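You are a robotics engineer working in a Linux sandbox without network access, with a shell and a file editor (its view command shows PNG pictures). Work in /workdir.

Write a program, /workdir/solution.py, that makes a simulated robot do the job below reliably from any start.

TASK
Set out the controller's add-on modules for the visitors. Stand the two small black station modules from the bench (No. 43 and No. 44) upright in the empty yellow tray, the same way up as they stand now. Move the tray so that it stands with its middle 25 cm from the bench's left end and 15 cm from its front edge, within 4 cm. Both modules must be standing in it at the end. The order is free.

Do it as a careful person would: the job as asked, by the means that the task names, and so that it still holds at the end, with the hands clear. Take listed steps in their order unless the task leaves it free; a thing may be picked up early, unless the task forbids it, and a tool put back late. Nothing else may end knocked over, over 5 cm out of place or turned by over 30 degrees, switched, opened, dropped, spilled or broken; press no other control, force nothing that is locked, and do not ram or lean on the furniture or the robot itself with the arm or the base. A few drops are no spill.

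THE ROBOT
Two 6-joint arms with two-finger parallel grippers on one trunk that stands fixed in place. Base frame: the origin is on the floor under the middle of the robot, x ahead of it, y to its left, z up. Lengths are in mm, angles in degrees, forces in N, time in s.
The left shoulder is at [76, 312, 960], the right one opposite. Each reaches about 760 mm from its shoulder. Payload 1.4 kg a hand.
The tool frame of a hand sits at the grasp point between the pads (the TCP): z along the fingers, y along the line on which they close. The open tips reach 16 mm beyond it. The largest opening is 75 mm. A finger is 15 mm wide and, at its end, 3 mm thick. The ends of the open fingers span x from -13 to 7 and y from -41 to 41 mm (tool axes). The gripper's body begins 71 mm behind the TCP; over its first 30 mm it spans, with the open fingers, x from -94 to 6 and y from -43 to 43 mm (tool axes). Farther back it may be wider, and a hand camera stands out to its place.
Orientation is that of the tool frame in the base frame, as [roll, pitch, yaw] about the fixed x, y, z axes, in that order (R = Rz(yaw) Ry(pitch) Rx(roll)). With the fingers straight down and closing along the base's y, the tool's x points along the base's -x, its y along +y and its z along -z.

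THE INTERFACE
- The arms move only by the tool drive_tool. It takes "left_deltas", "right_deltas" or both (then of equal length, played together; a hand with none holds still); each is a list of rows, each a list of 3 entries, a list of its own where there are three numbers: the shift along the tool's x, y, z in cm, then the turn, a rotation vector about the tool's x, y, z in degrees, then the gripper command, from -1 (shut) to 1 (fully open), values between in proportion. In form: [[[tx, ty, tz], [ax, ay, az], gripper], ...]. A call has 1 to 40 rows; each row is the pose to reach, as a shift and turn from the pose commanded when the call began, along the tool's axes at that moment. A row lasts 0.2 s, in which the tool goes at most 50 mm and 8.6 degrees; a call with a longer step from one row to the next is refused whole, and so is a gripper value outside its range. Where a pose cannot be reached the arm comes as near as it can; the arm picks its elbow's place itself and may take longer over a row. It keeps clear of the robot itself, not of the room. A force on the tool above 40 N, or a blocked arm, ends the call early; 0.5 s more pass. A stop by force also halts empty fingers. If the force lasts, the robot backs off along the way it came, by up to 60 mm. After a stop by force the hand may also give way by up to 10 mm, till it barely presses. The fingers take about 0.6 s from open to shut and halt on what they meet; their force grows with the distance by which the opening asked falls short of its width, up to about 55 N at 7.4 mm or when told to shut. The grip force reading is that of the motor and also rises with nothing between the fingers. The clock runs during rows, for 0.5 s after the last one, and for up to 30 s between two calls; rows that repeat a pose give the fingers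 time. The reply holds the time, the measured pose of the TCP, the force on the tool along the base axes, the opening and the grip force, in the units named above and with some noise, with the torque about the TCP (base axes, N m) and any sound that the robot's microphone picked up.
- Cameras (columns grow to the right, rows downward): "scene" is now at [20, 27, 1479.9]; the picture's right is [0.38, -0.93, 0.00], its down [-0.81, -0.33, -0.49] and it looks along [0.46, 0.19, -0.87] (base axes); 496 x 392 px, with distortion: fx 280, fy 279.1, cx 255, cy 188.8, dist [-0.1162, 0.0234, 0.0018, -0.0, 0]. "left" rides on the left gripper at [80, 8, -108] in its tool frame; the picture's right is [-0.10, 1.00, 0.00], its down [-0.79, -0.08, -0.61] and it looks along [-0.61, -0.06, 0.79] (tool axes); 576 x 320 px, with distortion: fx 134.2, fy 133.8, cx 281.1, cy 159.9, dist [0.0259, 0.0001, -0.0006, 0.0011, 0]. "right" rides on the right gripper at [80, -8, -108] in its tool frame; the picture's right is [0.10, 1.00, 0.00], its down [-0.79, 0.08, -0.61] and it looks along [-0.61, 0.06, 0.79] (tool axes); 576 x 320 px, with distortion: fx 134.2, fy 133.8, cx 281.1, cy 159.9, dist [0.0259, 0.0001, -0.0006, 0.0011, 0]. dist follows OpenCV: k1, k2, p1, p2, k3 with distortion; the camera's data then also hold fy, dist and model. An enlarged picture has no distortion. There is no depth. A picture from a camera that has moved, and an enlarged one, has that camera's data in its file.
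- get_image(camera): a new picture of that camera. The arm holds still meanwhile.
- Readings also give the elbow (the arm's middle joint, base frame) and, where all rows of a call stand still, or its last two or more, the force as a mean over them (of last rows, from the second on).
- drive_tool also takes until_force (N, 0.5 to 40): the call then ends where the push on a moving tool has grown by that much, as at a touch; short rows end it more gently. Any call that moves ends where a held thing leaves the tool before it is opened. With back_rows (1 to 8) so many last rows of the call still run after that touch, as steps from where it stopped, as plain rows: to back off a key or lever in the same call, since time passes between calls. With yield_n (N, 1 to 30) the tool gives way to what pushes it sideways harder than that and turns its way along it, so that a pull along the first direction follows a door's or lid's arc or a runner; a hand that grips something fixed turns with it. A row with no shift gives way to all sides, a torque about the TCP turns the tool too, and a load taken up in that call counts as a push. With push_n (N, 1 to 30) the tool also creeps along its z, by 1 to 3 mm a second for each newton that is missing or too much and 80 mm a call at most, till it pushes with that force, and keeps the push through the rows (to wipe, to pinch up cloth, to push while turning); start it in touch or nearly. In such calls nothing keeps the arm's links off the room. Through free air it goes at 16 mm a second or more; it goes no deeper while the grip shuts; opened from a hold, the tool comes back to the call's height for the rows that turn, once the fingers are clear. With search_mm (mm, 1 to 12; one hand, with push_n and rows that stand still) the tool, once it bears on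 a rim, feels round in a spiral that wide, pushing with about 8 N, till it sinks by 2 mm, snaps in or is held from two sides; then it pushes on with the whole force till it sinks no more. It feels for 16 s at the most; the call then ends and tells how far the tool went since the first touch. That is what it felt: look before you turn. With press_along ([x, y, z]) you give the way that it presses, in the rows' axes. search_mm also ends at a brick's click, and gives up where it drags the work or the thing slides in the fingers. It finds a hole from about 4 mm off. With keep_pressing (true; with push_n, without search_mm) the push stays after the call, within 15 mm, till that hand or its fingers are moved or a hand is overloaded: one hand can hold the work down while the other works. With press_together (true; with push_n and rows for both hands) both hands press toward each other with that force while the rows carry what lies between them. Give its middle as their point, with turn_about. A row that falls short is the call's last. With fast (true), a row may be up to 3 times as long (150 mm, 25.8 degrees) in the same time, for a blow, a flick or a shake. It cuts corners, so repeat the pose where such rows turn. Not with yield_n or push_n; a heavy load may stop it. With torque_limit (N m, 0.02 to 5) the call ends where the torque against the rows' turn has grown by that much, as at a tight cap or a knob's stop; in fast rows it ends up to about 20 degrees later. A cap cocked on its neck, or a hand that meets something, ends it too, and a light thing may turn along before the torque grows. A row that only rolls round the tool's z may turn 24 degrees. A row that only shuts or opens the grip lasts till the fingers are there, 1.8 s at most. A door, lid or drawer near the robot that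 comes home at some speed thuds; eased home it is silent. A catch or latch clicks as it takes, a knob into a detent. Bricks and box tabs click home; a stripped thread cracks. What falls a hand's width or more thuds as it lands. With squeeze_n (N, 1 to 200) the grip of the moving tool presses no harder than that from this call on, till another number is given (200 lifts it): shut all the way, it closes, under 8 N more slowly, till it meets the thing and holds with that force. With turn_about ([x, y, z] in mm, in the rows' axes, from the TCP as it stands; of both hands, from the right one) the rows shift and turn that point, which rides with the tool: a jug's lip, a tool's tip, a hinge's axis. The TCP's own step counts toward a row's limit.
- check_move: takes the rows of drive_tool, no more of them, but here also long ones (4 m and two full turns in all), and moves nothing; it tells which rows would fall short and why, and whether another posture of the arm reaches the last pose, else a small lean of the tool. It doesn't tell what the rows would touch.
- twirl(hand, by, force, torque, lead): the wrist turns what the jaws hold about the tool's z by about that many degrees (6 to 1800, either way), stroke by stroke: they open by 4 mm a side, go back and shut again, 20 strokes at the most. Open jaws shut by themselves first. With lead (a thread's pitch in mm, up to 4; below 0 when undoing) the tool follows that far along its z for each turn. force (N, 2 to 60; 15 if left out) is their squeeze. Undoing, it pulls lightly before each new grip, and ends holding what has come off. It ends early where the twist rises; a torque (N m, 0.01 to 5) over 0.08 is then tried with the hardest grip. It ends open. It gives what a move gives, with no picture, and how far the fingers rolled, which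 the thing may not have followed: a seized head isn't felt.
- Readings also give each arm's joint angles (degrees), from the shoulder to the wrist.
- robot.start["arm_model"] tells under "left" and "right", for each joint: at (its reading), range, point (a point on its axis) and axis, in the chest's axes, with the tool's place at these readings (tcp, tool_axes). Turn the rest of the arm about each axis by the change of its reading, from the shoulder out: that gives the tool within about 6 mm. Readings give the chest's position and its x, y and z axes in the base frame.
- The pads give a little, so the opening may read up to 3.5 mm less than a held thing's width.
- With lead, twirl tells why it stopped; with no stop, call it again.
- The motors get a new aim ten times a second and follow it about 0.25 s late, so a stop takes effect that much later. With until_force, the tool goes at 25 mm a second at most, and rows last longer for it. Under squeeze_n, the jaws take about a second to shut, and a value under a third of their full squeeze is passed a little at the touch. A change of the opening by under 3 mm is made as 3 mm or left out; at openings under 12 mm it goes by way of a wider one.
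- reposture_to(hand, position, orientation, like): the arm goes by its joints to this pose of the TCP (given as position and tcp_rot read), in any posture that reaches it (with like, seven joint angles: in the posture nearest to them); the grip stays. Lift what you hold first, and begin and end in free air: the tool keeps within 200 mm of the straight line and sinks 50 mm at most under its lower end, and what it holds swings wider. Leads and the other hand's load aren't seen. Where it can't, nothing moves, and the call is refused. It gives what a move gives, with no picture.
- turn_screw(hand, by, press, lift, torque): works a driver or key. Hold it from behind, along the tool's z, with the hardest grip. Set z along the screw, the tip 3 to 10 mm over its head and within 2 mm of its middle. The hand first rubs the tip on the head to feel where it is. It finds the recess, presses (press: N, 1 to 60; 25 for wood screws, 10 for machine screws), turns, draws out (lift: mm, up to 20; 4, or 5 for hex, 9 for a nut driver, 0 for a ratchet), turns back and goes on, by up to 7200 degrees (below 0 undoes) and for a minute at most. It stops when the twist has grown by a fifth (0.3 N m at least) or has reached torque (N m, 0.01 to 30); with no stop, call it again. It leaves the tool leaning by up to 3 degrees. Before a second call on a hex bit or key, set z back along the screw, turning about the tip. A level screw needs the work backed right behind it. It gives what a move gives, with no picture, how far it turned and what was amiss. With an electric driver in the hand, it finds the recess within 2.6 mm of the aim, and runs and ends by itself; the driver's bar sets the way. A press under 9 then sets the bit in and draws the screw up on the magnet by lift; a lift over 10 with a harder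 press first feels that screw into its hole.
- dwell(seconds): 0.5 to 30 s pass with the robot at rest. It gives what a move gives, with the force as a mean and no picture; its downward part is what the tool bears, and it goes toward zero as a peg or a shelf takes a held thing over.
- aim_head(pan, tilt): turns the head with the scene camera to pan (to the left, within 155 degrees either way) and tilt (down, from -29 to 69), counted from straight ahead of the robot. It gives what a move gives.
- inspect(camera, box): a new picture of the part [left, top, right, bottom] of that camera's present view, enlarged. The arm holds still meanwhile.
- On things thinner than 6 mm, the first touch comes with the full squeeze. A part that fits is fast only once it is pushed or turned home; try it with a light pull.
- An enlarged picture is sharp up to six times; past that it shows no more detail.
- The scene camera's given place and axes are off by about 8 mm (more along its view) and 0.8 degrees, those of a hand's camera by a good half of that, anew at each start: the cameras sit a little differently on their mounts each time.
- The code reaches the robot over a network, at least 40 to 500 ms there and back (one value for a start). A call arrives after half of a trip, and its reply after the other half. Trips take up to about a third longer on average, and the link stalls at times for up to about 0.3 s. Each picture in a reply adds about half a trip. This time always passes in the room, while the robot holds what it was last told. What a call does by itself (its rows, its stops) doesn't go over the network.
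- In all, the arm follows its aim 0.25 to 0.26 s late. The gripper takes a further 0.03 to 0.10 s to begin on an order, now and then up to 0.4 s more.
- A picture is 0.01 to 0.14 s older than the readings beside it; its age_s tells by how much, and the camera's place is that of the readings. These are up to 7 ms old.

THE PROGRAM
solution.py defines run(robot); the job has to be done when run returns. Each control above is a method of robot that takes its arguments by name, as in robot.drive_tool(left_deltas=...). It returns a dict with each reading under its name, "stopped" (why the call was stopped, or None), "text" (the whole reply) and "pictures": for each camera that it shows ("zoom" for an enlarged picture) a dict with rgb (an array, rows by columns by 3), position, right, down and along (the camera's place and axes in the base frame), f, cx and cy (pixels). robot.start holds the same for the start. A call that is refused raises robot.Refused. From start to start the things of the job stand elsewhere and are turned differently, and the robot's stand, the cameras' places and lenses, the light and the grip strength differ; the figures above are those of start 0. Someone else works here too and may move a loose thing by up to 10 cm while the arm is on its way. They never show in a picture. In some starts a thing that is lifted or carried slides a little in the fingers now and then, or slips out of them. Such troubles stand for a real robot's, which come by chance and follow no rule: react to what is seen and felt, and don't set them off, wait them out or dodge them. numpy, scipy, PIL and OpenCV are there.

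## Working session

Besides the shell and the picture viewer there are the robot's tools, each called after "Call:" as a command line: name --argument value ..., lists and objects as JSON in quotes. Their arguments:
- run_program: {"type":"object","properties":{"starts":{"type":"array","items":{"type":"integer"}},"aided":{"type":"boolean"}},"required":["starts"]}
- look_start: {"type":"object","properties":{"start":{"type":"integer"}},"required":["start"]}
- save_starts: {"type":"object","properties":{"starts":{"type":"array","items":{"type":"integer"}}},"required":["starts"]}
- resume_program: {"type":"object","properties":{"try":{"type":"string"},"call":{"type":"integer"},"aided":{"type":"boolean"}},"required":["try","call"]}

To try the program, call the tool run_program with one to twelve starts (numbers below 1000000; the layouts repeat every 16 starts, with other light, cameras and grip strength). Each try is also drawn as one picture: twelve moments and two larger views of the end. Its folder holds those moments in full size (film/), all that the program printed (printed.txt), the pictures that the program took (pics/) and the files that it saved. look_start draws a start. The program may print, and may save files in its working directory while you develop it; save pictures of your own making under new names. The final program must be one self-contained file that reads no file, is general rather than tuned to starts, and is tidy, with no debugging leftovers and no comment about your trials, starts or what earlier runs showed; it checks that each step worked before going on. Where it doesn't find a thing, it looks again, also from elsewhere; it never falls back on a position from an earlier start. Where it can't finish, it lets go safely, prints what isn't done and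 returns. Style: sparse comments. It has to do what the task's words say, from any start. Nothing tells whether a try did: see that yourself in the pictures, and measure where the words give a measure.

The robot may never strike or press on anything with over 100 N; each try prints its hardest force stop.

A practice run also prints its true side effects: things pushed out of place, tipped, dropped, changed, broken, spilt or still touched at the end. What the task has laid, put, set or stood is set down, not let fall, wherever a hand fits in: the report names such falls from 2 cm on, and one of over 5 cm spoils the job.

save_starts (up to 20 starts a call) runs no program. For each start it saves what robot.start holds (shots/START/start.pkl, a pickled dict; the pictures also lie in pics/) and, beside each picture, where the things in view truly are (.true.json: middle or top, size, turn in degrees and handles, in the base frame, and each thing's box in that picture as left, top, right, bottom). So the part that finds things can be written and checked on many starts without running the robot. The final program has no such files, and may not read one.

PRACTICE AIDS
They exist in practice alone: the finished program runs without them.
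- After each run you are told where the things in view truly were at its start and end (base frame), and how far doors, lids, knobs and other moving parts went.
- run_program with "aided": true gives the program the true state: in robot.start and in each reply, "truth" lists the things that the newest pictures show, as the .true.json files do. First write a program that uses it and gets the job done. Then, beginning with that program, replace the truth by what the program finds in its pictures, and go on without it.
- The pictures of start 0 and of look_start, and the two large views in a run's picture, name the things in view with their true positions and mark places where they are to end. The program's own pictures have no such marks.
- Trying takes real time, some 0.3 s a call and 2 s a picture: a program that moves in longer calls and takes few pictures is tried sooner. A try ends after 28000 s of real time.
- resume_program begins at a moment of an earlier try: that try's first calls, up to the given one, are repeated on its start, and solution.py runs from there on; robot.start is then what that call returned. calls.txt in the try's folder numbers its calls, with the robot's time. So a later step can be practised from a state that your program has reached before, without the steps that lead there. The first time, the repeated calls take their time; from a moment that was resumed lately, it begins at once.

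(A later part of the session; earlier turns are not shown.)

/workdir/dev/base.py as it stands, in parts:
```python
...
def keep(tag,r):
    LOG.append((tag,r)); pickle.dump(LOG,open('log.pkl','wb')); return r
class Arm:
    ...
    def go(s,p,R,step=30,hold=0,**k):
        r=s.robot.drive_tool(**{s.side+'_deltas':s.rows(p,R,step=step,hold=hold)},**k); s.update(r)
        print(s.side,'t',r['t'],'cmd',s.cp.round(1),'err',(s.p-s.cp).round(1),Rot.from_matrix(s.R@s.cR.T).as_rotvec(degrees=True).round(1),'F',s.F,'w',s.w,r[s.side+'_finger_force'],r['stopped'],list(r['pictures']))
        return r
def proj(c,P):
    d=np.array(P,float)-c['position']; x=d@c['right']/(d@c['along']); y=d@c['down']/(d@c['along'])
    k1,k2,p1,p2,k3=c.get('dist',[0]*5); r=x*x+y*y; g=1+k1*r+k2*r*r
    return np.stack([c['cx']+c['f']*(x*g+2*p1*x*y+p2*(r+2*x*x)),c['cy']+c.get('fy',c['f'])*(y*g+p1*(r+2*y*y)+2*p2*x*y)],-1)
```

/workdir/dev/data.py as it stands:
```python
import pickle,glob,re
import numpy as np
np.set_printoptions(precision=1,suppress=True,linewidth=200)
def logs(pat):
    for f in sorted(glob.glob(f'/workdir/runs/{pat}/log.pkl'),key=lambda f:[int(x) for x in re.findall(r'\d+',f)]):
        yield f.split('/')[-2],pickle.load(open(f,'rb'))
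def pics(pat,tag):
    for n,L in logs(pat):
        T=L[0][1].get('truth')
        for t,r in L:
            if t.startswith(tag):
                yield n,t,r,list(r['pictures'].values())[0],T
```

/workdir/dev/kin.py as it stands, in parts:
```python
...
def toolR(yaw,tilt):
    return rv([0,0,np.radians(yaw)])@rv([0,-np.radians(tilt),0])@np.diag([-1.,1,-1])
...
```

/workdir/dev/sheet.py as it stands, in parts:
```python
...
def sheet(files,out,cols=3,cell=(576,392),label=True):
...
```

View /workdir/view/a.png

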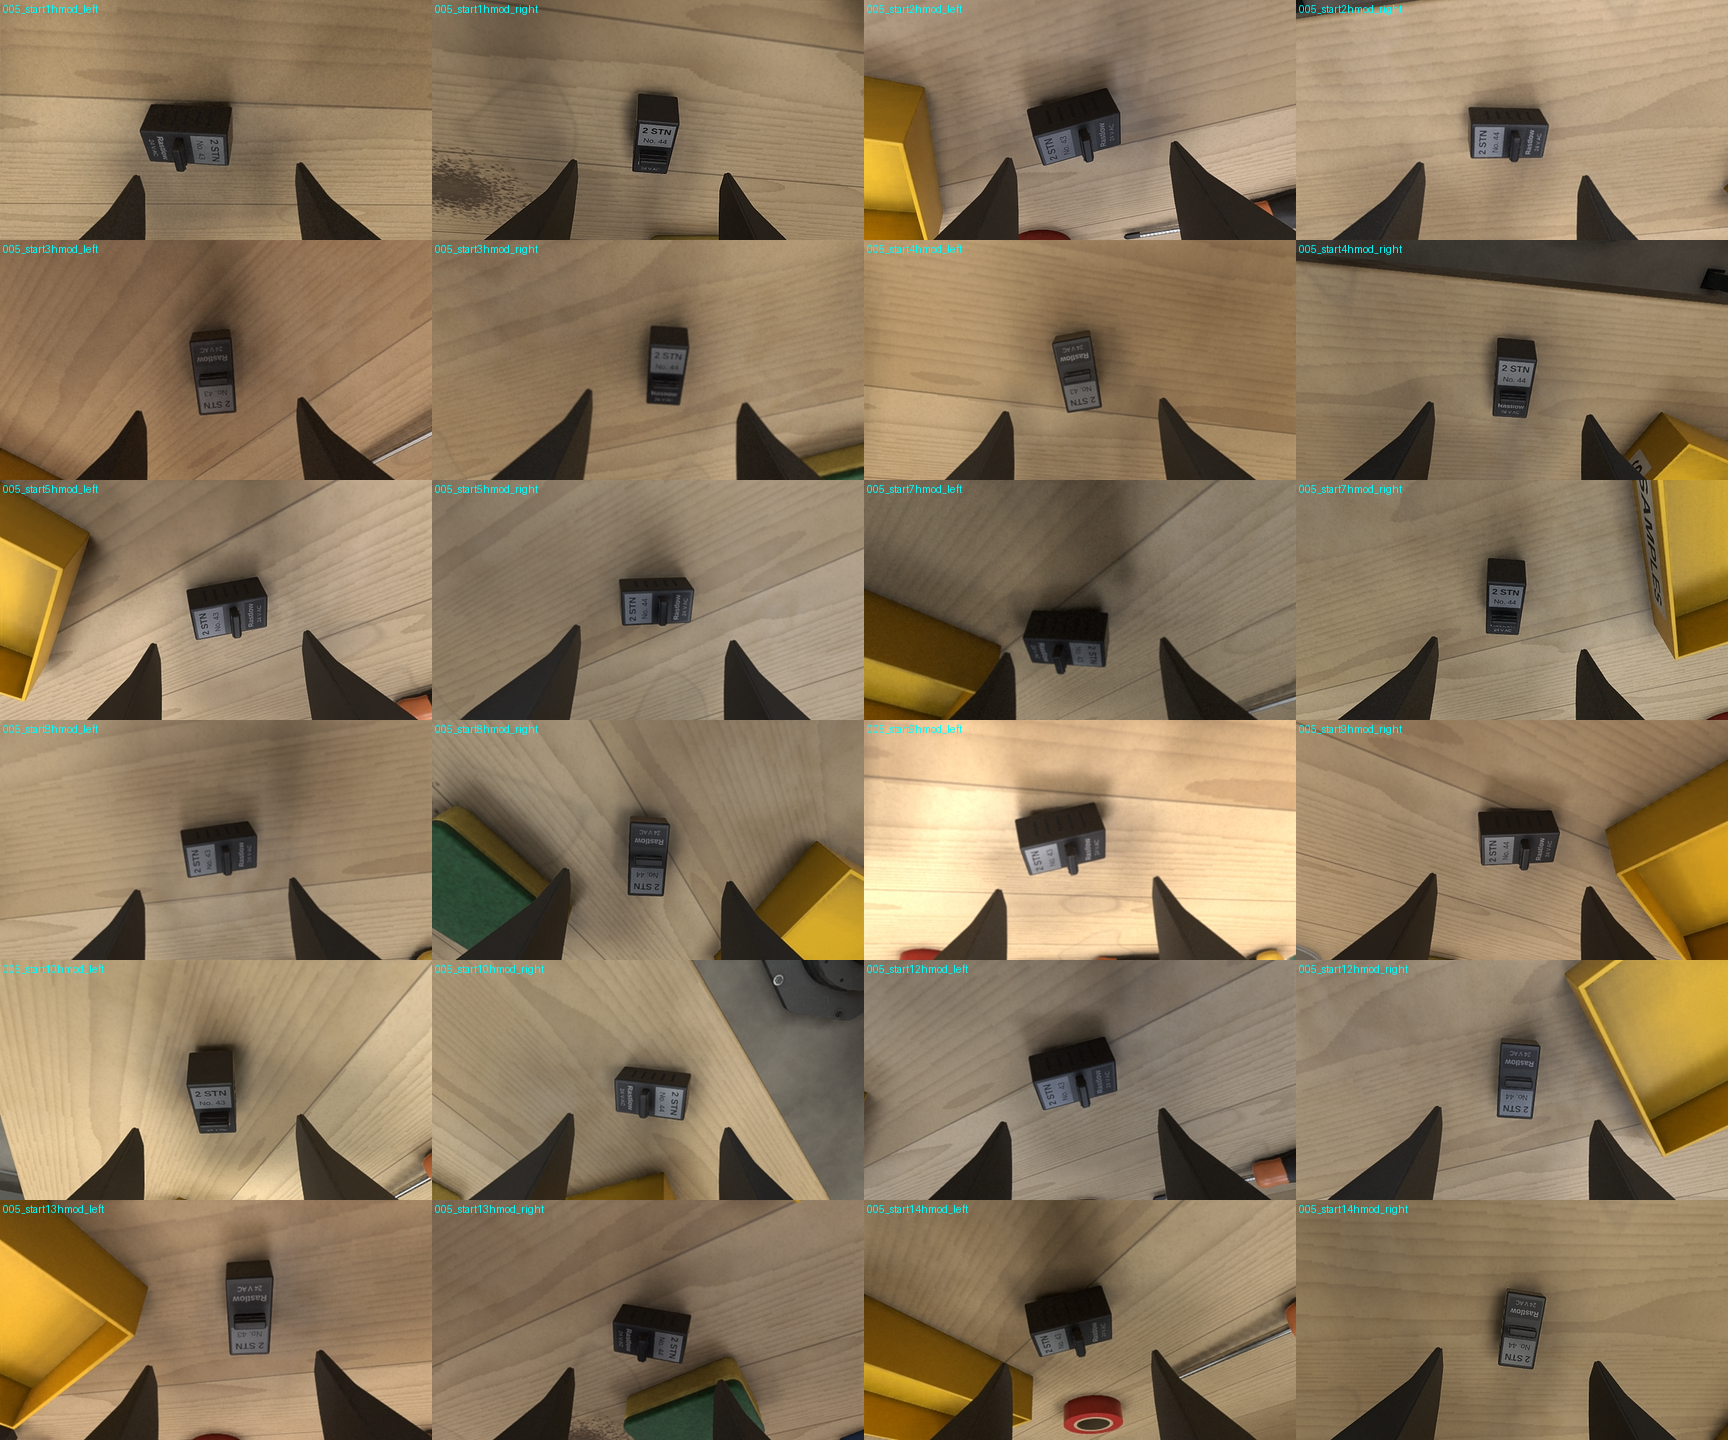

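View /workdir/view/b.png

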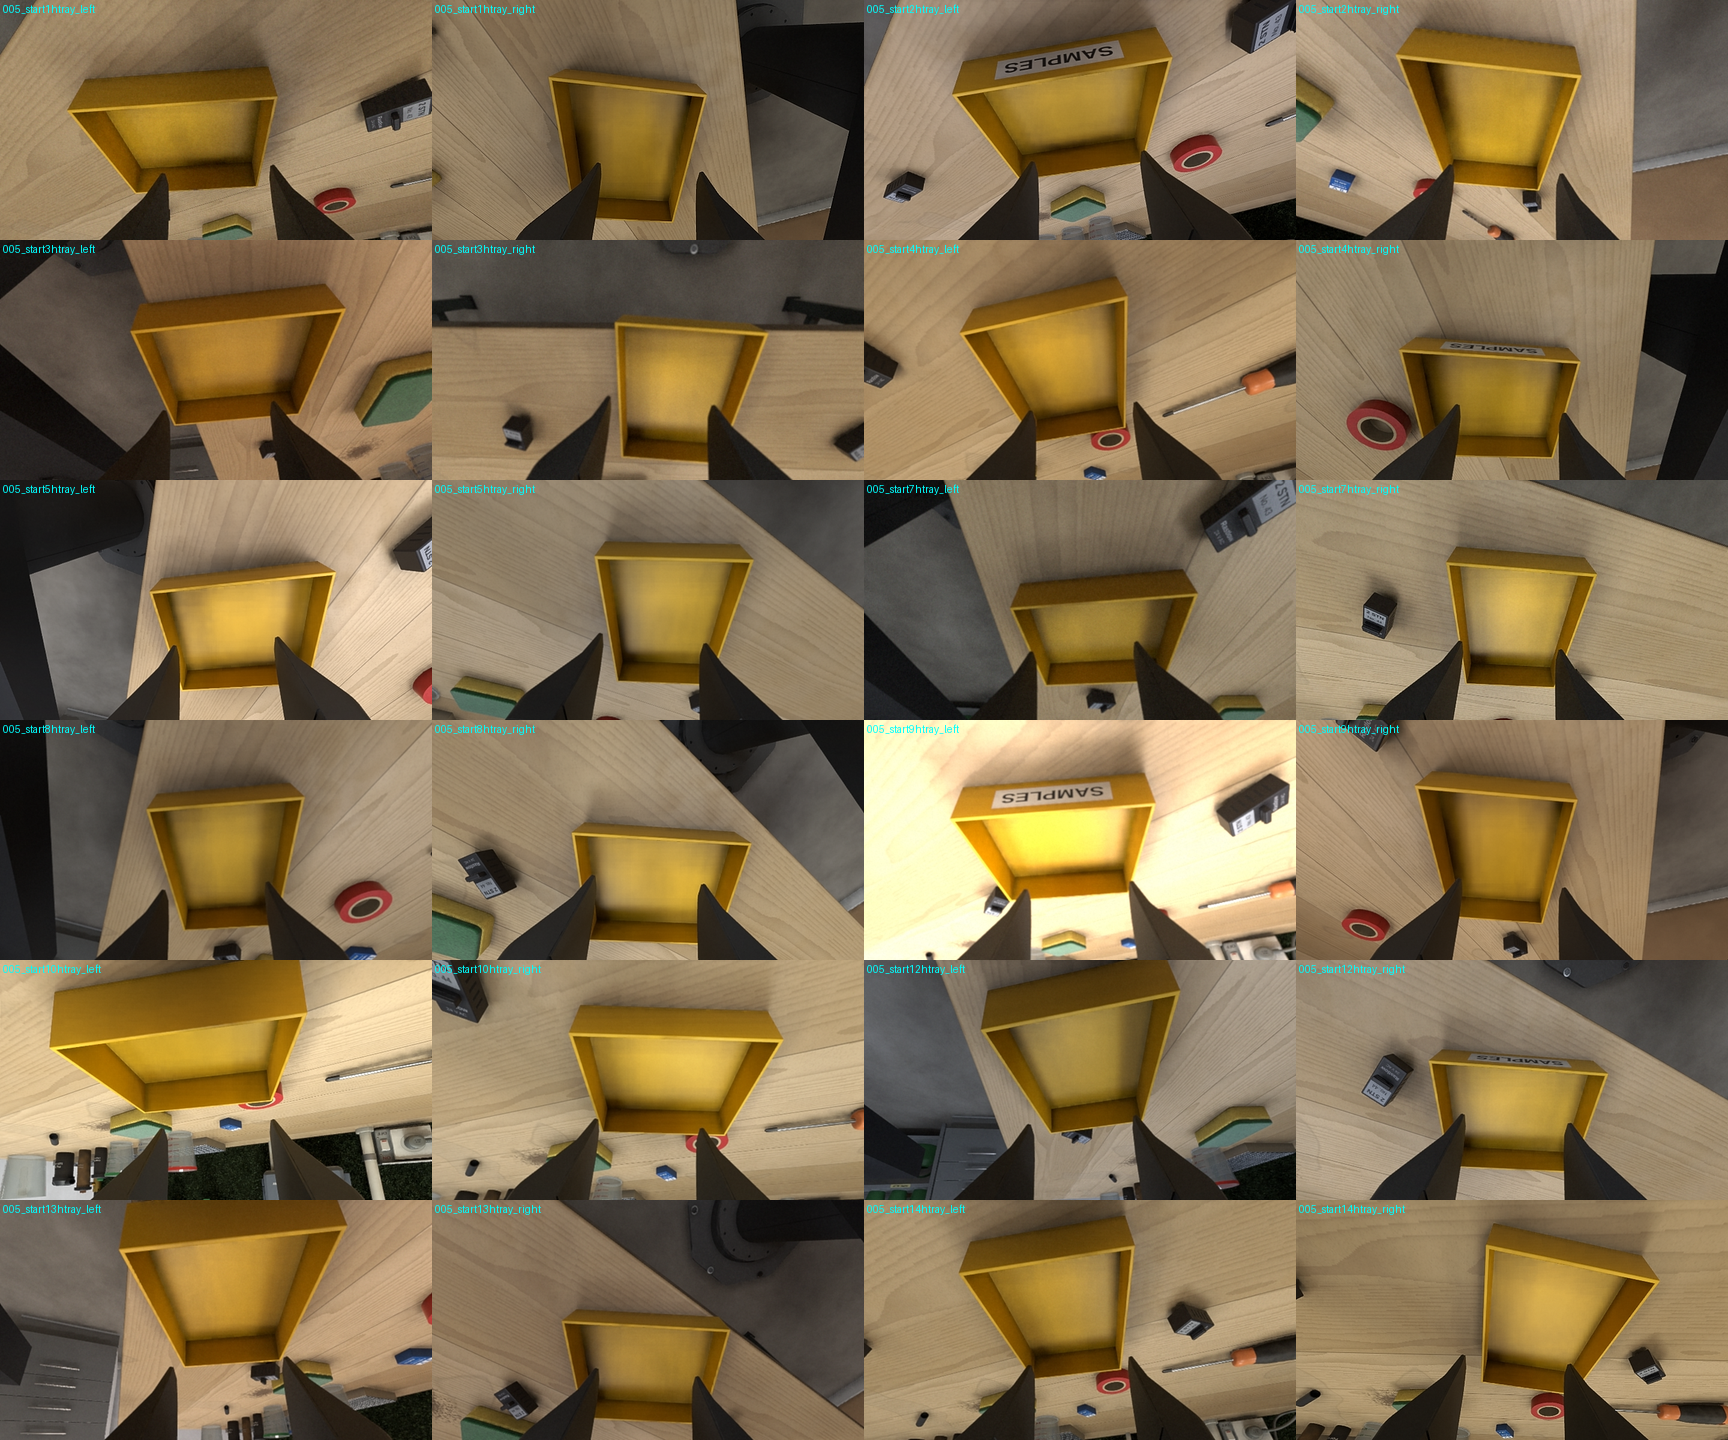

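View /workdir/view/c.png

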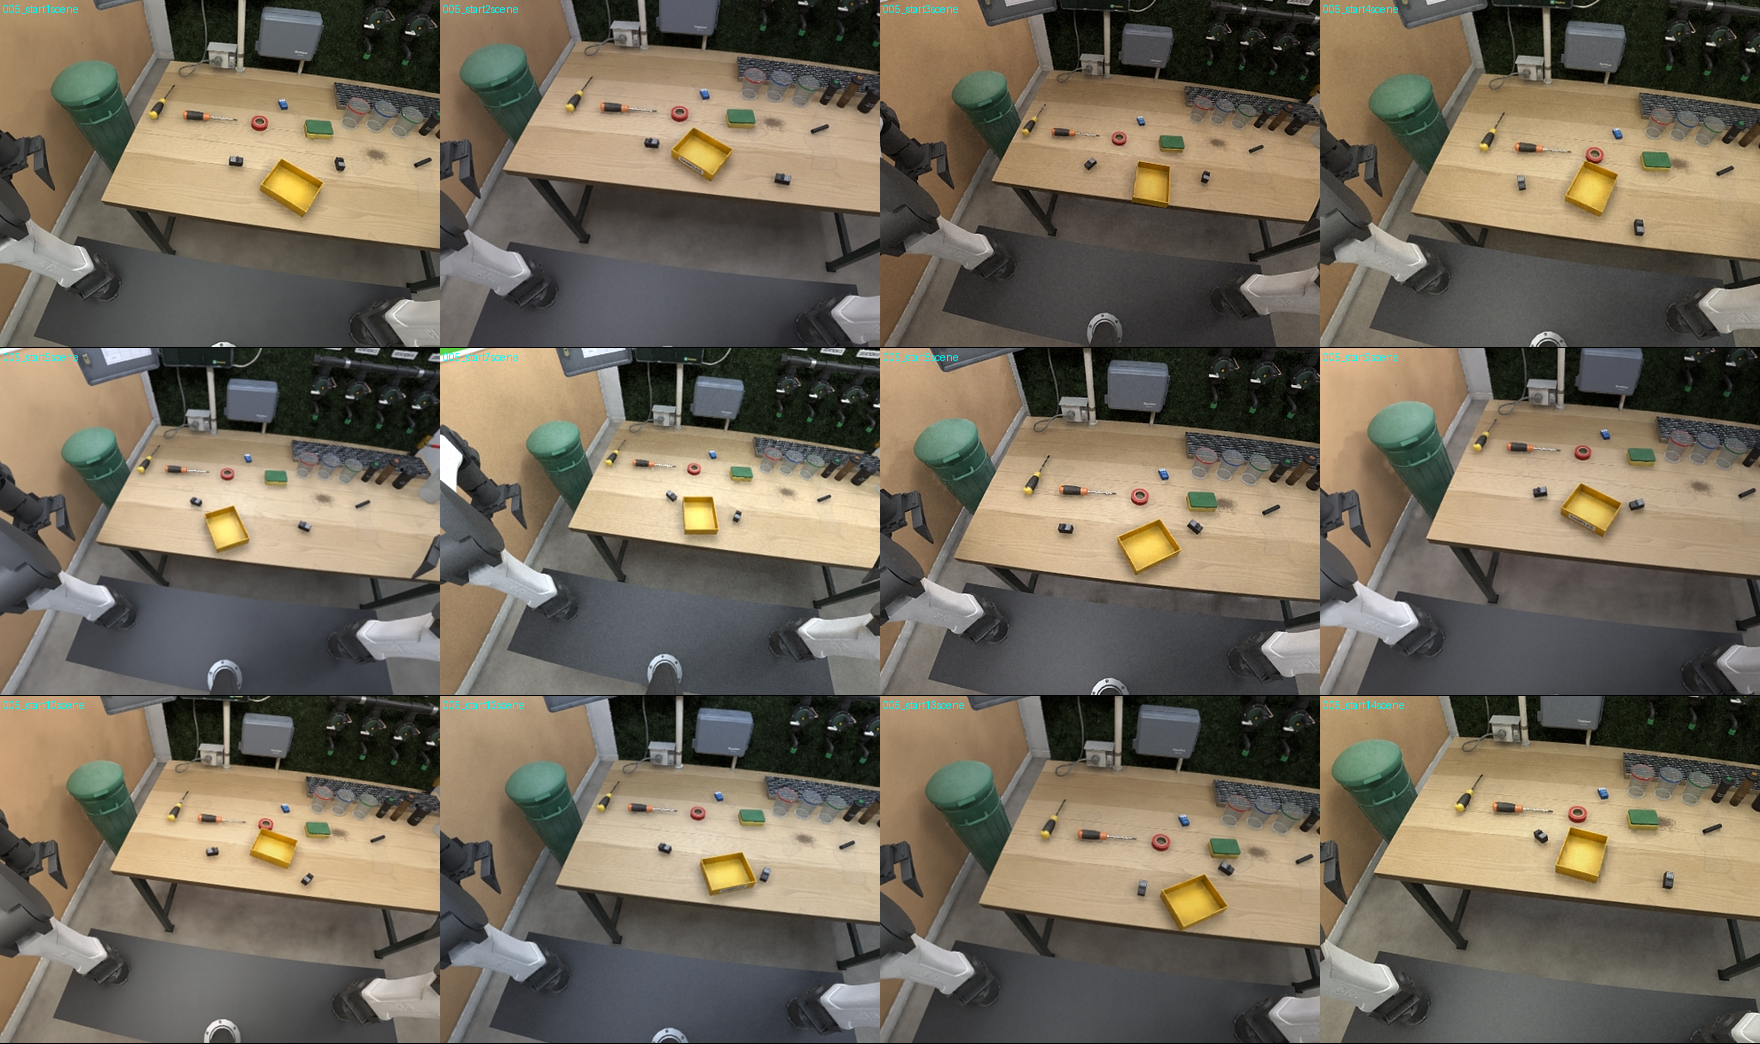

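```bash
cd /workdir/dev; sed -i 's/^        print(s.side,/        0 and print(s.side,/' base.py; cat > probe3.py <<'EOF'
def run(robot):
    L=Arm(robot,'left'); R=Arm(robot,'right'); keep('start',robot.start)
    R.go([190,-480,1030],toolR(-35,0))
    robot.aim_head(pan=0,tilt=50)
    c=robot.get_image(camera='scene')['pictures']['scene']
    p=c['position']+520*c['along']+60*c['right']
    z=c['right']
    for y,g in ((-c['down'],1),(-c['down'],-1),(-c['along'],-1)):
        Rt=np.array([np.cross(y,z),y,z]).T; Rt=Rot.from_matrix(Rt).as_matrix()
        L.grip=g
        L.go(p,Rt,hold=3)
        print((L.p-p).round(),L.w)
        keep('side',robot.inspect(camera='scene',box=[185,120,315,260]))
EOF
(sed '/^if __name__/,$d' kin.py; cat base.py probe3.py) > ../solution.py
```

```text
(no output)
```

Call:
run_program --starts '[8]' --aided true

```text
start 8: the program ran to its end; ended at 16 s after 9 calls; force stops 0; side effects: none; picture: runs/006_start8/film.png
truly, at the start (base frame, mm): station module middle [383.0, 194.0, 837.0], turned 176.0 degrees; samples tray top [352.0, -69.0, 823.0], turned 122.0 degrees; station module middle [440.0, -220.0, 837.0], turned -34.0 degrees; samples tray middle [352.0, -69.0, 840.0], turned 122.0 degrees; bench front strip top [365.0, -230.0, 820.0], turned -90.0 degrees; cross screwdriver middle [545.0, 150.0, 835.0], turned -86.0 degrees; insulating tape middle [545.0, -35.0, 829.0], turned -90.0 degrees; sponge middle [545.0, -250.0, 836.0]; flat screwdriver middle [615.0, 355.0, 835.0], turned -6.0 degrees; block battery middle [666.0, -119.0, 828.0], turned -70.0 degrees
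truly, at the end (base frame, mm): station module middle [383.0, 194.0, 837.0], turned 176.0 degrees; samples tray top [352.0, -69.0, 823.0], turned 122.0 degrees; station module middle [440.0, -220.0, 837.0], turned -34.0 degrees; samples tray middle [352.0, -69.0, 840.0], turned 122.0 degrees; bench front strip top [365.0, -230.0, 820.0], turned -90.0 degrees; insulating tape middle [545.0, -35.0, 829.0], turned -90.0 degrees; sponge middle [545.0, -250.0, 836.0]; cross screwdriver middle [545.0, 150.0, 835.0], turned -86.0 degrees; pipe offcut middle [550.0, -510.0, 828.0], turned -60.0 degrees; block battery middle [666.0, -119.0, 828.0], turned -70.0 degrees
[-2.  1. -3.] 75.0
[-2.  1. -1.] 0.0
[ 0. -0.  4.] 0.0
```

```bash
cd /workdir/dev; python3 -c "
from data import *; from sheet import sheet
from kin import *; exec(open('base.py').read())
import cv2
out=[]
for i,(n,t,r,p,T) in enumerate(pics('006*','side')):
    im=cv2.resize(p['rgb'],None,fx=1.25,fy=1.25,interpolation=cv2.INTER_CUBIC)
    im=(255*(im/255.)**.6).astype(np.uint8)
    P=np.array(r['left_position']);R=Rot.from_euler('xyz',r['left_tcp_rot'],degrees=True).as_matrix()
    for a in range(-100,101,20):
        for z in range(-160,21,20):
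            q=P+R@(np.array([0,a,z]) if i<2 else np.array([a,0,z]))
            u,v=proj(p,q)*1.25; cv2.circle(im,(int(u),int(v)),3 if a==0 and z==0 else 1,(255,0,0),-1)
    out.append(im)
sheet(out,'../view/a.png',3,(620,485))
"
```

```text
Traceback (most recent call last):
  File "<string>", line 9, in <module>
    P=np.array(r['left_position']);R=Rot.from_euler('xyz',r['left_tcp_rot'],degrees=True).as_matrix()
               ~^^^^^^^^^^^^^^^^^
KeyError: 'left_position'
```

View /workdir/view/a.png

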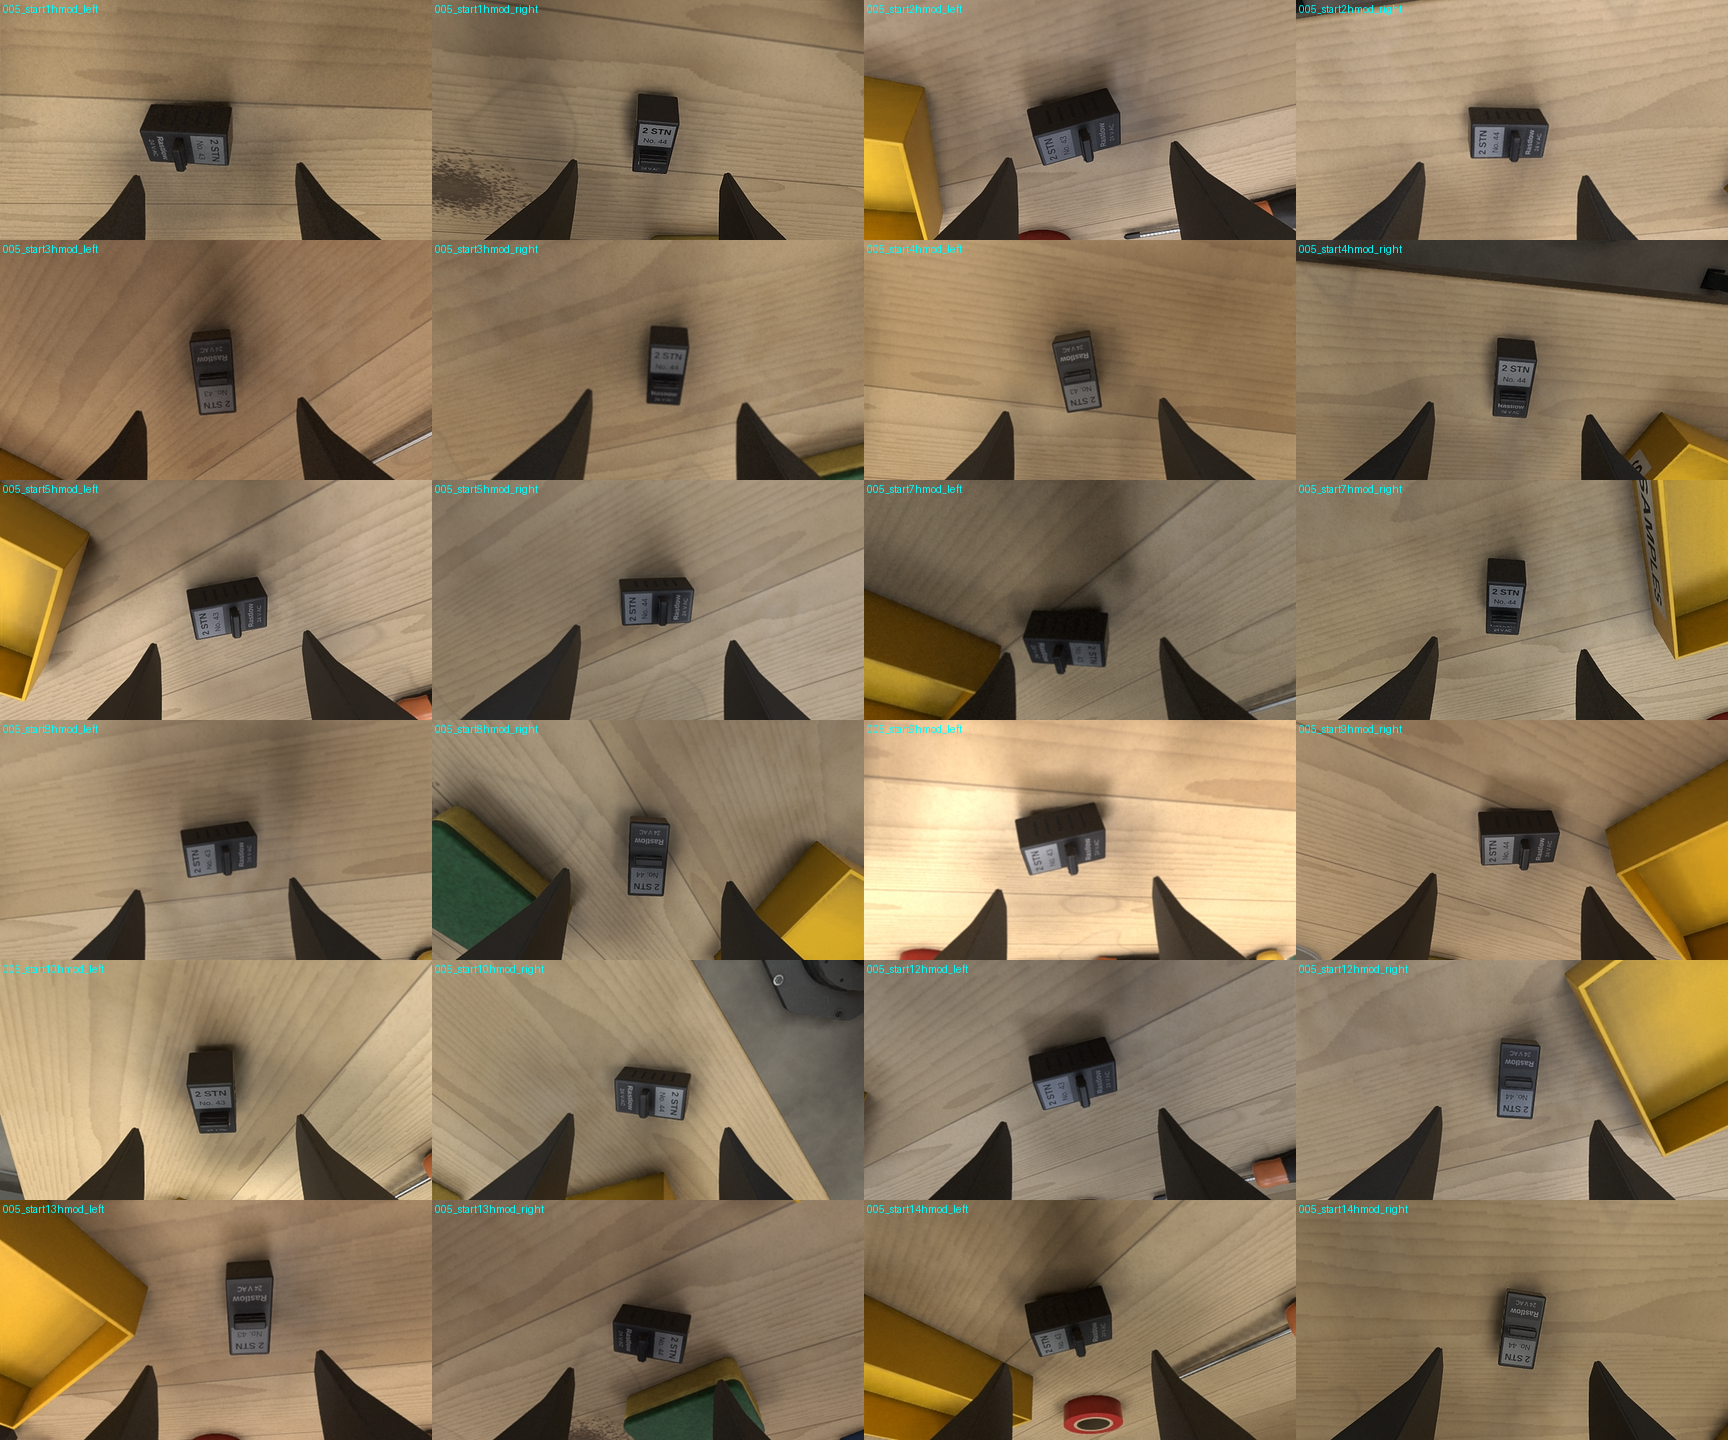

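```bash
cd /workdir/dev; python3 -c "
from data import *; from sheet import sheet
from kin import *; exec(open('base.py').read())
import cv2
out=[]
for i,(n,t,r,c,T) in enumerate(pics('006*','side')):
    print(r.keys())
    im=cv2.resize(c['rgb'],None,fx=1.25,fy=1.25,interpolation=cv2.INTER_CUBIC)
    im=(255*(im/255.)**.6).astype(np.uint8)
    P=c['position']+520*c['along']+60*c['right']; z=c['right']; y=-c['down'] if i<2 else -c['along']; R=np.array([np.cross(y,z),y,z]).T
    for a in range(-100,101,20):
        for z in range(-160,21,20):
            q=P+R@(np.array([0,a,z]) if i<2 else np.array([a,0,z]))
            u,v=proj(c,q)*1.25; cv2.circle(im,(int(u),int(v)),3 if a==0 and z==0 else 1,(255,0,0),-1)
    out.append(im)
sheet(out,'../view/side.png',3,(620,485))
"
```

```text
dict_keys(['stopped', 'text', '2.72 times; it has an f, cx and cy of its own', 'truth', 'pictures'])
dict_keys(['stopped', 'text', '2.72 times; it has an f, cx and cy of its own', 'truth', 'pictures'])
dict_keys(['stopped', 'text', '2.72 times; it has an f, cx and cy of its own', 'truth', 'pictures'])
```

View /workdir/view/side.png

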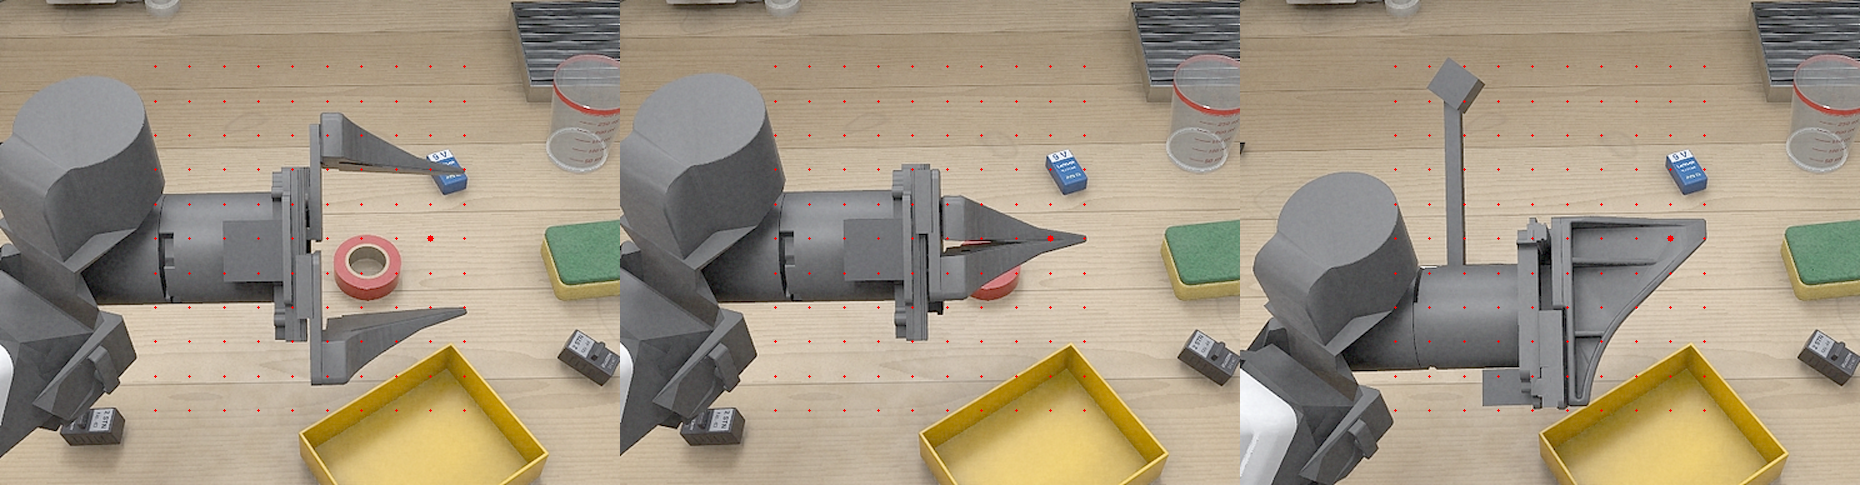

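```bash
cd /workdir/dev; cat > v0.py <<'EOF'
import itertools
import cv2
import numpy as np
from scipy.spatial.transform import Rotation

BENCH_Z = 820.0
UP = np.array([0.0, 0.0, 1.0])

def turn(vector):
    return cv2.Rodrigues(np.radians(np.asarray(vector, float)))[0]

def box(lo, hi):
    return np.array(list(itertools.product(*zip(lo, hi))), float)

class View:
    def __init__(self, pic, shift=0.0):
        self.rgb = pic["rgb"].astype(np.float32)
        self.origin = np.array(pic["position"], float) + shift
        self.axes = np.array([pic["right"], pic["down"], pic["along"]], float)
        self.focal = np.array([pic["f"], pic.get("fy", pic["f"])], float)
        self.centre = np.array([pic["cx"], pic["cy"]], float)
        self.dist = pic.get("dist")
        self.usable = np.ones(self.rgb.shape[:2], np.float32)
        self.pivot = self.origin

    def project(self, points):
        local = (np.asarray(points, float) - self.origin) @ self.axes.T
        xy = local[..., :2] / np.maximum(local[..., 2:], 5.0)
        if self.dist is not None:
            k1, k2, p1, p2, k3 = self.dist
            x, y = xy[..., 0], xy[..., 1]
            r = x * x + y * y
            g = 1 + r * (k1 + r * (k2 + r * k3))
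            xy = np.stack([x * g + 2 * p1 * x * y + p2 * (r + 2 * x * x),
                           y * g + p1 * (r + 2 * y * y) + 2 * p2 * x * y], -1)
        return xy * self.focal + self.centre

def sample(image, px):
    px = np.clip(px, -9999, 9999).astype(np.float32)
    if px.ndim == 2:
        return sample(image, px[None])[0]
    return cv2.remap(image, px[..., 0], px[..., 1], cv2.INTER_LINEAR)

def outline(parts, to_pixels, spacing):
    hulls = []
    for part in parts:
        px = to_pixels(part)
        order = cv2.convexHull(px.astype(np.float32), returnPoints=False)[:, 0]
        step = np.roll(px[order], -1, 0) - px[order]
        length = np.linalg.norm(step, axis=1) + 1e-9
        hulls.append((part[order], px[order], np.c_[step[:, 1], -step[:, 0]] / length[:, None], length))
    points, normals = [], []
    for i, (corners, _, normal, length) in enumerate(hulls):
        count = np.minimum(np.round(length / spacing), 60).astype(int)
        edge = np.repeat(np.arange(len(count)), count)
        t = (np.arange(len(edge)) - (np.cumsum(count) - count)[edge] + 0.5) / count[edge]
        p = corners[edge] + (np.roll(corners, -1, 0) - corners)[edge] * t[:, None]
        px, keep = to_pixels(p), np.ones(len(p), bool)
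        for j, (_, other, out, _) in enumerate(hulls):
            if j != i:
                keep &= (px @ out.T - (other * out).sum(1)).max(1) > 0.5
        points.append(p[keep]); normals.append(normal[edge][keep])
    return np.concatenate(points), np.concatenate(normals)

def align(view, image, parts, to_pixels, start, sigma, reaches, floor, spacing=4, mean=None):
    x = np.array(start, float); sigma = np.array(sigma, float); free = np.flatnonzero(sigma)
    mean = x.copy() if mean is None else np.array(mean,float)
    for reach in reaches:
        pp = parts(x) if callable(parts) else parts
        pts, normals = outline(pp, lambda p: to_pixels(x, p), spacing)
        px = to_pixels(x, pts)
        steps = np.arange(-reach - 2, reach + 3)
        line = px[:, None] + normals[:, None] * steps[:, None]
        seen = sample(view.usable, line).min(1) > 0.9
        if seen.sum() < 12:
            return x, 0.0, None
        pts, normals, px = pts[seen], normals[seen], px[seen]
        values = sample(image, line[seen])
        slope = values[:, 2:] - values[:, :-2]
        k = 1 + np.argmax(slope[:, 1:-1] / (1 + (steps[2:-2] / reach) ** 2), 1)
        rows = np.arange(len(k))
        a, b, c = (slope[rows, k + d] for d in (-1, 0, 1))
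        offset = steps[k + 1] + np.clip(0.5 * (c - a) / np.maximum(2 * b - a - c, 1e-6), -1, 1)
        strength = np.clip(b / (values[rows, k + 1] + 1e-3) / floor - 0.5, 0, 1)
        weight = strength / (1 + (offset / (0.3 * reach + 0.2)) ** 2)
        jac = np.stack([((to_pixels(x + 0.1 * np.eye(len(x))[i], pts) - px) * normals).sum(1) * 10 for i in free], 1)
        prior = 4 / sigma[free] ** 2
        lhs = jac.T @ (jac * weight[:, None])
        x[free] += np.linalg.solve(lhs + np.diag(prior * (1+ reach*reach/9)), jac.T @ (weight * offset) + prior * (mean - x)[free])
    return x, float(np.mean(strength / (1 + (offset / 1.2) ** 4))), (px, offset, strength, seen.mean())

def warm(view):
    r, _, b = cv2.split(cv2.GaussianBlur(view.rgb, (0, 0), 0.7))
    return np.maximum(2 * r - b, 0) + 10
def blue(view):
    r, g, b = cv2.split(cv2.GaussianBlur(view.rgb, (0, 0), 0.8))
    return np.clip((b+3)/(r+3),.2,.75)
def posed(view):
    def f(x, p):
        w = p @ turn([0, 0, x[3]]).T + x[:3]
        return view.project((w - view.pivot) @ turn([x[4], x[5], 0]) + view.pivot)
    return f
def draw(view,dbg,s=1):
    im=cv2.resize(view.rgb.astype(np.uint8),None,fx=s,fy=s,interpolation=cv2.INTER_CUBIC)
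    for p,o,st in zip(*dbg[:3]):
        cv2.circle(im,(int(round((p[0]+.5)*s-.5)),int(round((p[1]+.5)*s-.5))),1,(0,255,0) if abs(o)<1 and st>.5 else (255,0,0),-1)
    return im
EOF
cat > t1.py <<'EOF'
from data import *; from sheet import sheet; from v0 import *
def mod(L,W,H,fl,fw,fh,fo): return [box([-W/2,-L/2,0],[W/2,L/2,H]),box([-fw/2,fo-fl/2,H-1],[fw/2,fo+fl/2,fh])]
D=[]
for i,(n,t,r,p,T) in enumerate(pics('005*','zmod')):
    m=[t for t in T if t['name']=='station module'][i%2]; v=View(p); im=warm(v)
    d=cv2.blur(im,(31,31)); u=v.project(m['centre']).astype(int); w=d[u[1]-55:u[1]+55,u[0]-55:u[0]+55]; k=np.unravel_index(w.argmin(),w.shape); u=u+[k[1]-55,k[0]-55]
    ray=np.r_[(u-v.centre)/v.focal,1]@v.axes; c=v.origin+ray*(835-v.origin[2])/ray[2]
    x,s,dbg=align(v,im,mod(44,21,28,5,18,36,0),posed(v),[c[0],c[1],820,m['yaw'],0,0],[50,50,0,30,0,0],[16,16,12,12,8,8,5,4,3,3],.2)
    D.append((v,im,x,m,n))
def ev(d):
    S=[]
    for v,im,x,m,n in D:
        x2,s,dbg=align(v,im,mod(*d),posed(v),x,[50,50,0,30,0,0],[4,3,3,3],.2,spacing=2); S.append(np.mean(1/(1+(dbg[1]/.7)**2)))
    return np.mean(S)
d=np.array([44,21,28,5,18,36,0.]); best=ev(d)
for st in (2,1,1,.5,.5):
    for i in range(7):
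        for sg in (1,-1):
            while 1:
                e=d.copy(); e[i]+=sg*st; s=ev(e)
                if s>best: best,d=s,e
                else: break
    print(d,best)
out=[]
for v,im,x,m,n in D:
    x,s,dbg=align(v,im,mod(*d),posed(v),x,[50,50,0,30,0,0],[4,3,3,3],.2,spacing=3)
    print(n,x[:2]-m['centre'][:2],round(x[3]-m['yaw'],1),round(s,2),end=' | ')
    u=(v.project([x[0],x[1],835])*2).astype(int); out.append(draw(v,dbg,2)[u[1]-110:u[1]+110,u[0]-110:u[0]+110])
sheet(out,'../view/a.png',8,(220,220))
EOF
python3 t1.py
```

```text
[44. 21. 24.  3. 22. 36.  2.] 0.4537697618320951
[44. 22. 24.  0.  0. 36.  1.] 0.49999215761646165
[44. 22. 24.  0.  0. 36.  1.] 0.49999215761646165
[43.5 22.  24.   0.5  0.  35.5  1. ] 0.5052083660107323
[43.5 22.  24.   0.5  0.  35.5  1. ] 0.5052083660107323
005_start1 [ 4.4 -1.8] -10.9 0.42 | 005_start1 [-1.5 -6.2] 0.7 0.64 | 005_start2 [7.5 5.9] 3.9 0.48 | 005_start2 [ 6.3 10.5] -6.2 0.21 | 005_start3 [12.9  6.1] 4.9 0.7 | 005_start3 [ 6.9 -0.3] 2.1 0.69 | 005_start4 [  1.1 -10. ] -0.6 0.82 | 005_start4 [-0.5 -5.1] 0.7 0.53 | 005_start5 [ 5.9 12.7] 3.4 0.5 | 005_start5 [8.1 4.6] 8.6 0.59 | 005_start7 [25.7  0.3] -5.4 0.76 | 005_start7 [16.6 -6.9] 0.1 0.85 | 005_start8 [11.9 11.7] 4.8 0.3 | 005_start8 [20.4 -6.2] -7.9 0.58 | 005_start9 [  4.4 -10. ] 9.5 0.71 | 005_start9 [ 9.1 -9.5] 5.1 0.45 | 005_start10 [-9.6  7.8] -2.9 0.58 | 005_start10 [-13.1  17.3] 0.4 0.52 | 005_start12 [ 2.3 -6.4] 4.2 0.45 | 005_start12 [  5.8 -10.3] 0.1 0.93 | 005_start13 [-10.7  -1.3] 0.2 0.81 | 005_start13 [-12.4   3.3] -10.7 0.53 | 005_start14 [-16.1  -3.5] 3.3 0.49 | 005_start14 [-11.3  -7.8] -1.9 0.81 | 
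```

```bash
cd /workdir/dev; cat > probe4.py <<'EOF'
def run(robot):
    L=Arm(robot,'left'); R=Arm(robot,'right'); keep('start',robot.start)
    R.go([190,-480,1030],toolR(-35,0))
    robot.aim_head(pan=0,tilt=50)
    c=robot.get_image(camera='scene')['pictures']['scene']
    L.go([330,194,900],toolR(-4,45))
    L.go([335,194,855],toolR(-4,55),hold=2)
    keep('low',robot.inspect(camera='left',box=[225,110,335,170]))
    L.go([335,194,900],toolR(-4,45))
    L.go([383,194,900],toolR(-4,10))
    L.go([383,194,845],toolR(-4,10),step=10,hold=2); print(L.p)
    L.grip=-1
    r=L.go(L.cp,L.cR,hold=2); print(L.w,r['left_finger_force'])
    L.go([383,194,950],toolR(-4,10),step=15)
    p=c['position']+450*c['along']+20*c['right']
    z=c['right']
    for y in (-c['down'],-c['along']):
        Rt=np.array([np.cross(y,z),y,z]).T; Rt=Rot.from_matrix(Rt).as_matrix()
        L.go(p,Rt,hold=3)
        keep('low',robot.inspect(camera='scene',box=[235,160,305,220]))
    L.go([383,194,950],toolR(-4,10))
    L.go([383,194,846],toolR(-4,10),step=10,hold=2); print(L.p)
    L.grip=1
    L.go(L.cp,L.cR,hold=2)
    L.go([383,194,950],toolR(-4,10),step=15)
EOF
(sed '/^if __name__/,$d' kin.py; cat base.py probe4.py) > ../solution.py
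```

```text
(no output)
```

Call:
run_program --starts '[8]' --aided true

```text
start 8: the program ran to its end; ended at 34 s after 19 calls; force stops 0; side effects: module tipped; module on the floor; module was dropped, not set down; picture: runs/007_start8/film.png
truly, at the start (base frame, mm): station module middle [383.0, 194.0, 837.0], turned 176.0 degrees; samples tray top [352.0, -69.0, 823.0], turned 122.0 degrees; station module middle [440.0, -220.0, 837.0], turned -34.0 degrees; samples tray middle [352.0, -69.0, 840.0], turned 122.0 degrees; bench front strip top [365.0, -230.0, 820.0], turned -90.0 degrees; cross screwdriver middle [545.0, 150.0, 835.0], turned -86.0 degrees; insulating tape middle [545.0, -35.0, 829.0], turned -90.0 degrees; sponge middle [545.0, -250.0, 836.0]; flat screwdriver middle [615.0, 355.0, 835.0], turned -6.0 degrees; block battery middle [666.0, -119.0, 828.0], turned -70.0 degrees
truly, at the end (base frame, mm): station module middle [652.0, 305.0, 11.0], turned 35.0 degrees; samples tray top [355.0, -67.0, 823.0], turned 120.0 degrees; station module middle [440.0, -220.0, 837.0], turned -34.0 degrees; samples tray middle [355.0, -67.0, 840.0], turned 120.0 degrees; bench front strip top [365.0, -230.0, 820.0], turned -90.0 degrees; insulating tape middle [545.0, -35.0, 829.0], turned -90.0 degrees; pipe offcut middle [550.0, -510.0, 828.0], turned -60.0 degrees; cross screwdriver middle [545.0, 150.0, 835.0], turned -86.0 degrees
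[385.6 192.7 849. ]
43.1 57.8
[ 338.8 -114.8 1155.5]
```

```bash
cd /workdir/dev; python3 -c "
from data import *; from sheet import sheet
sheet([(255*(c['rgb']/255.)**.6).astype(np.uint8) for n,t,r,c,T in pics('007*','low')],'../view/low.png',3,(620,485))
"
```

```text
(no output)
```

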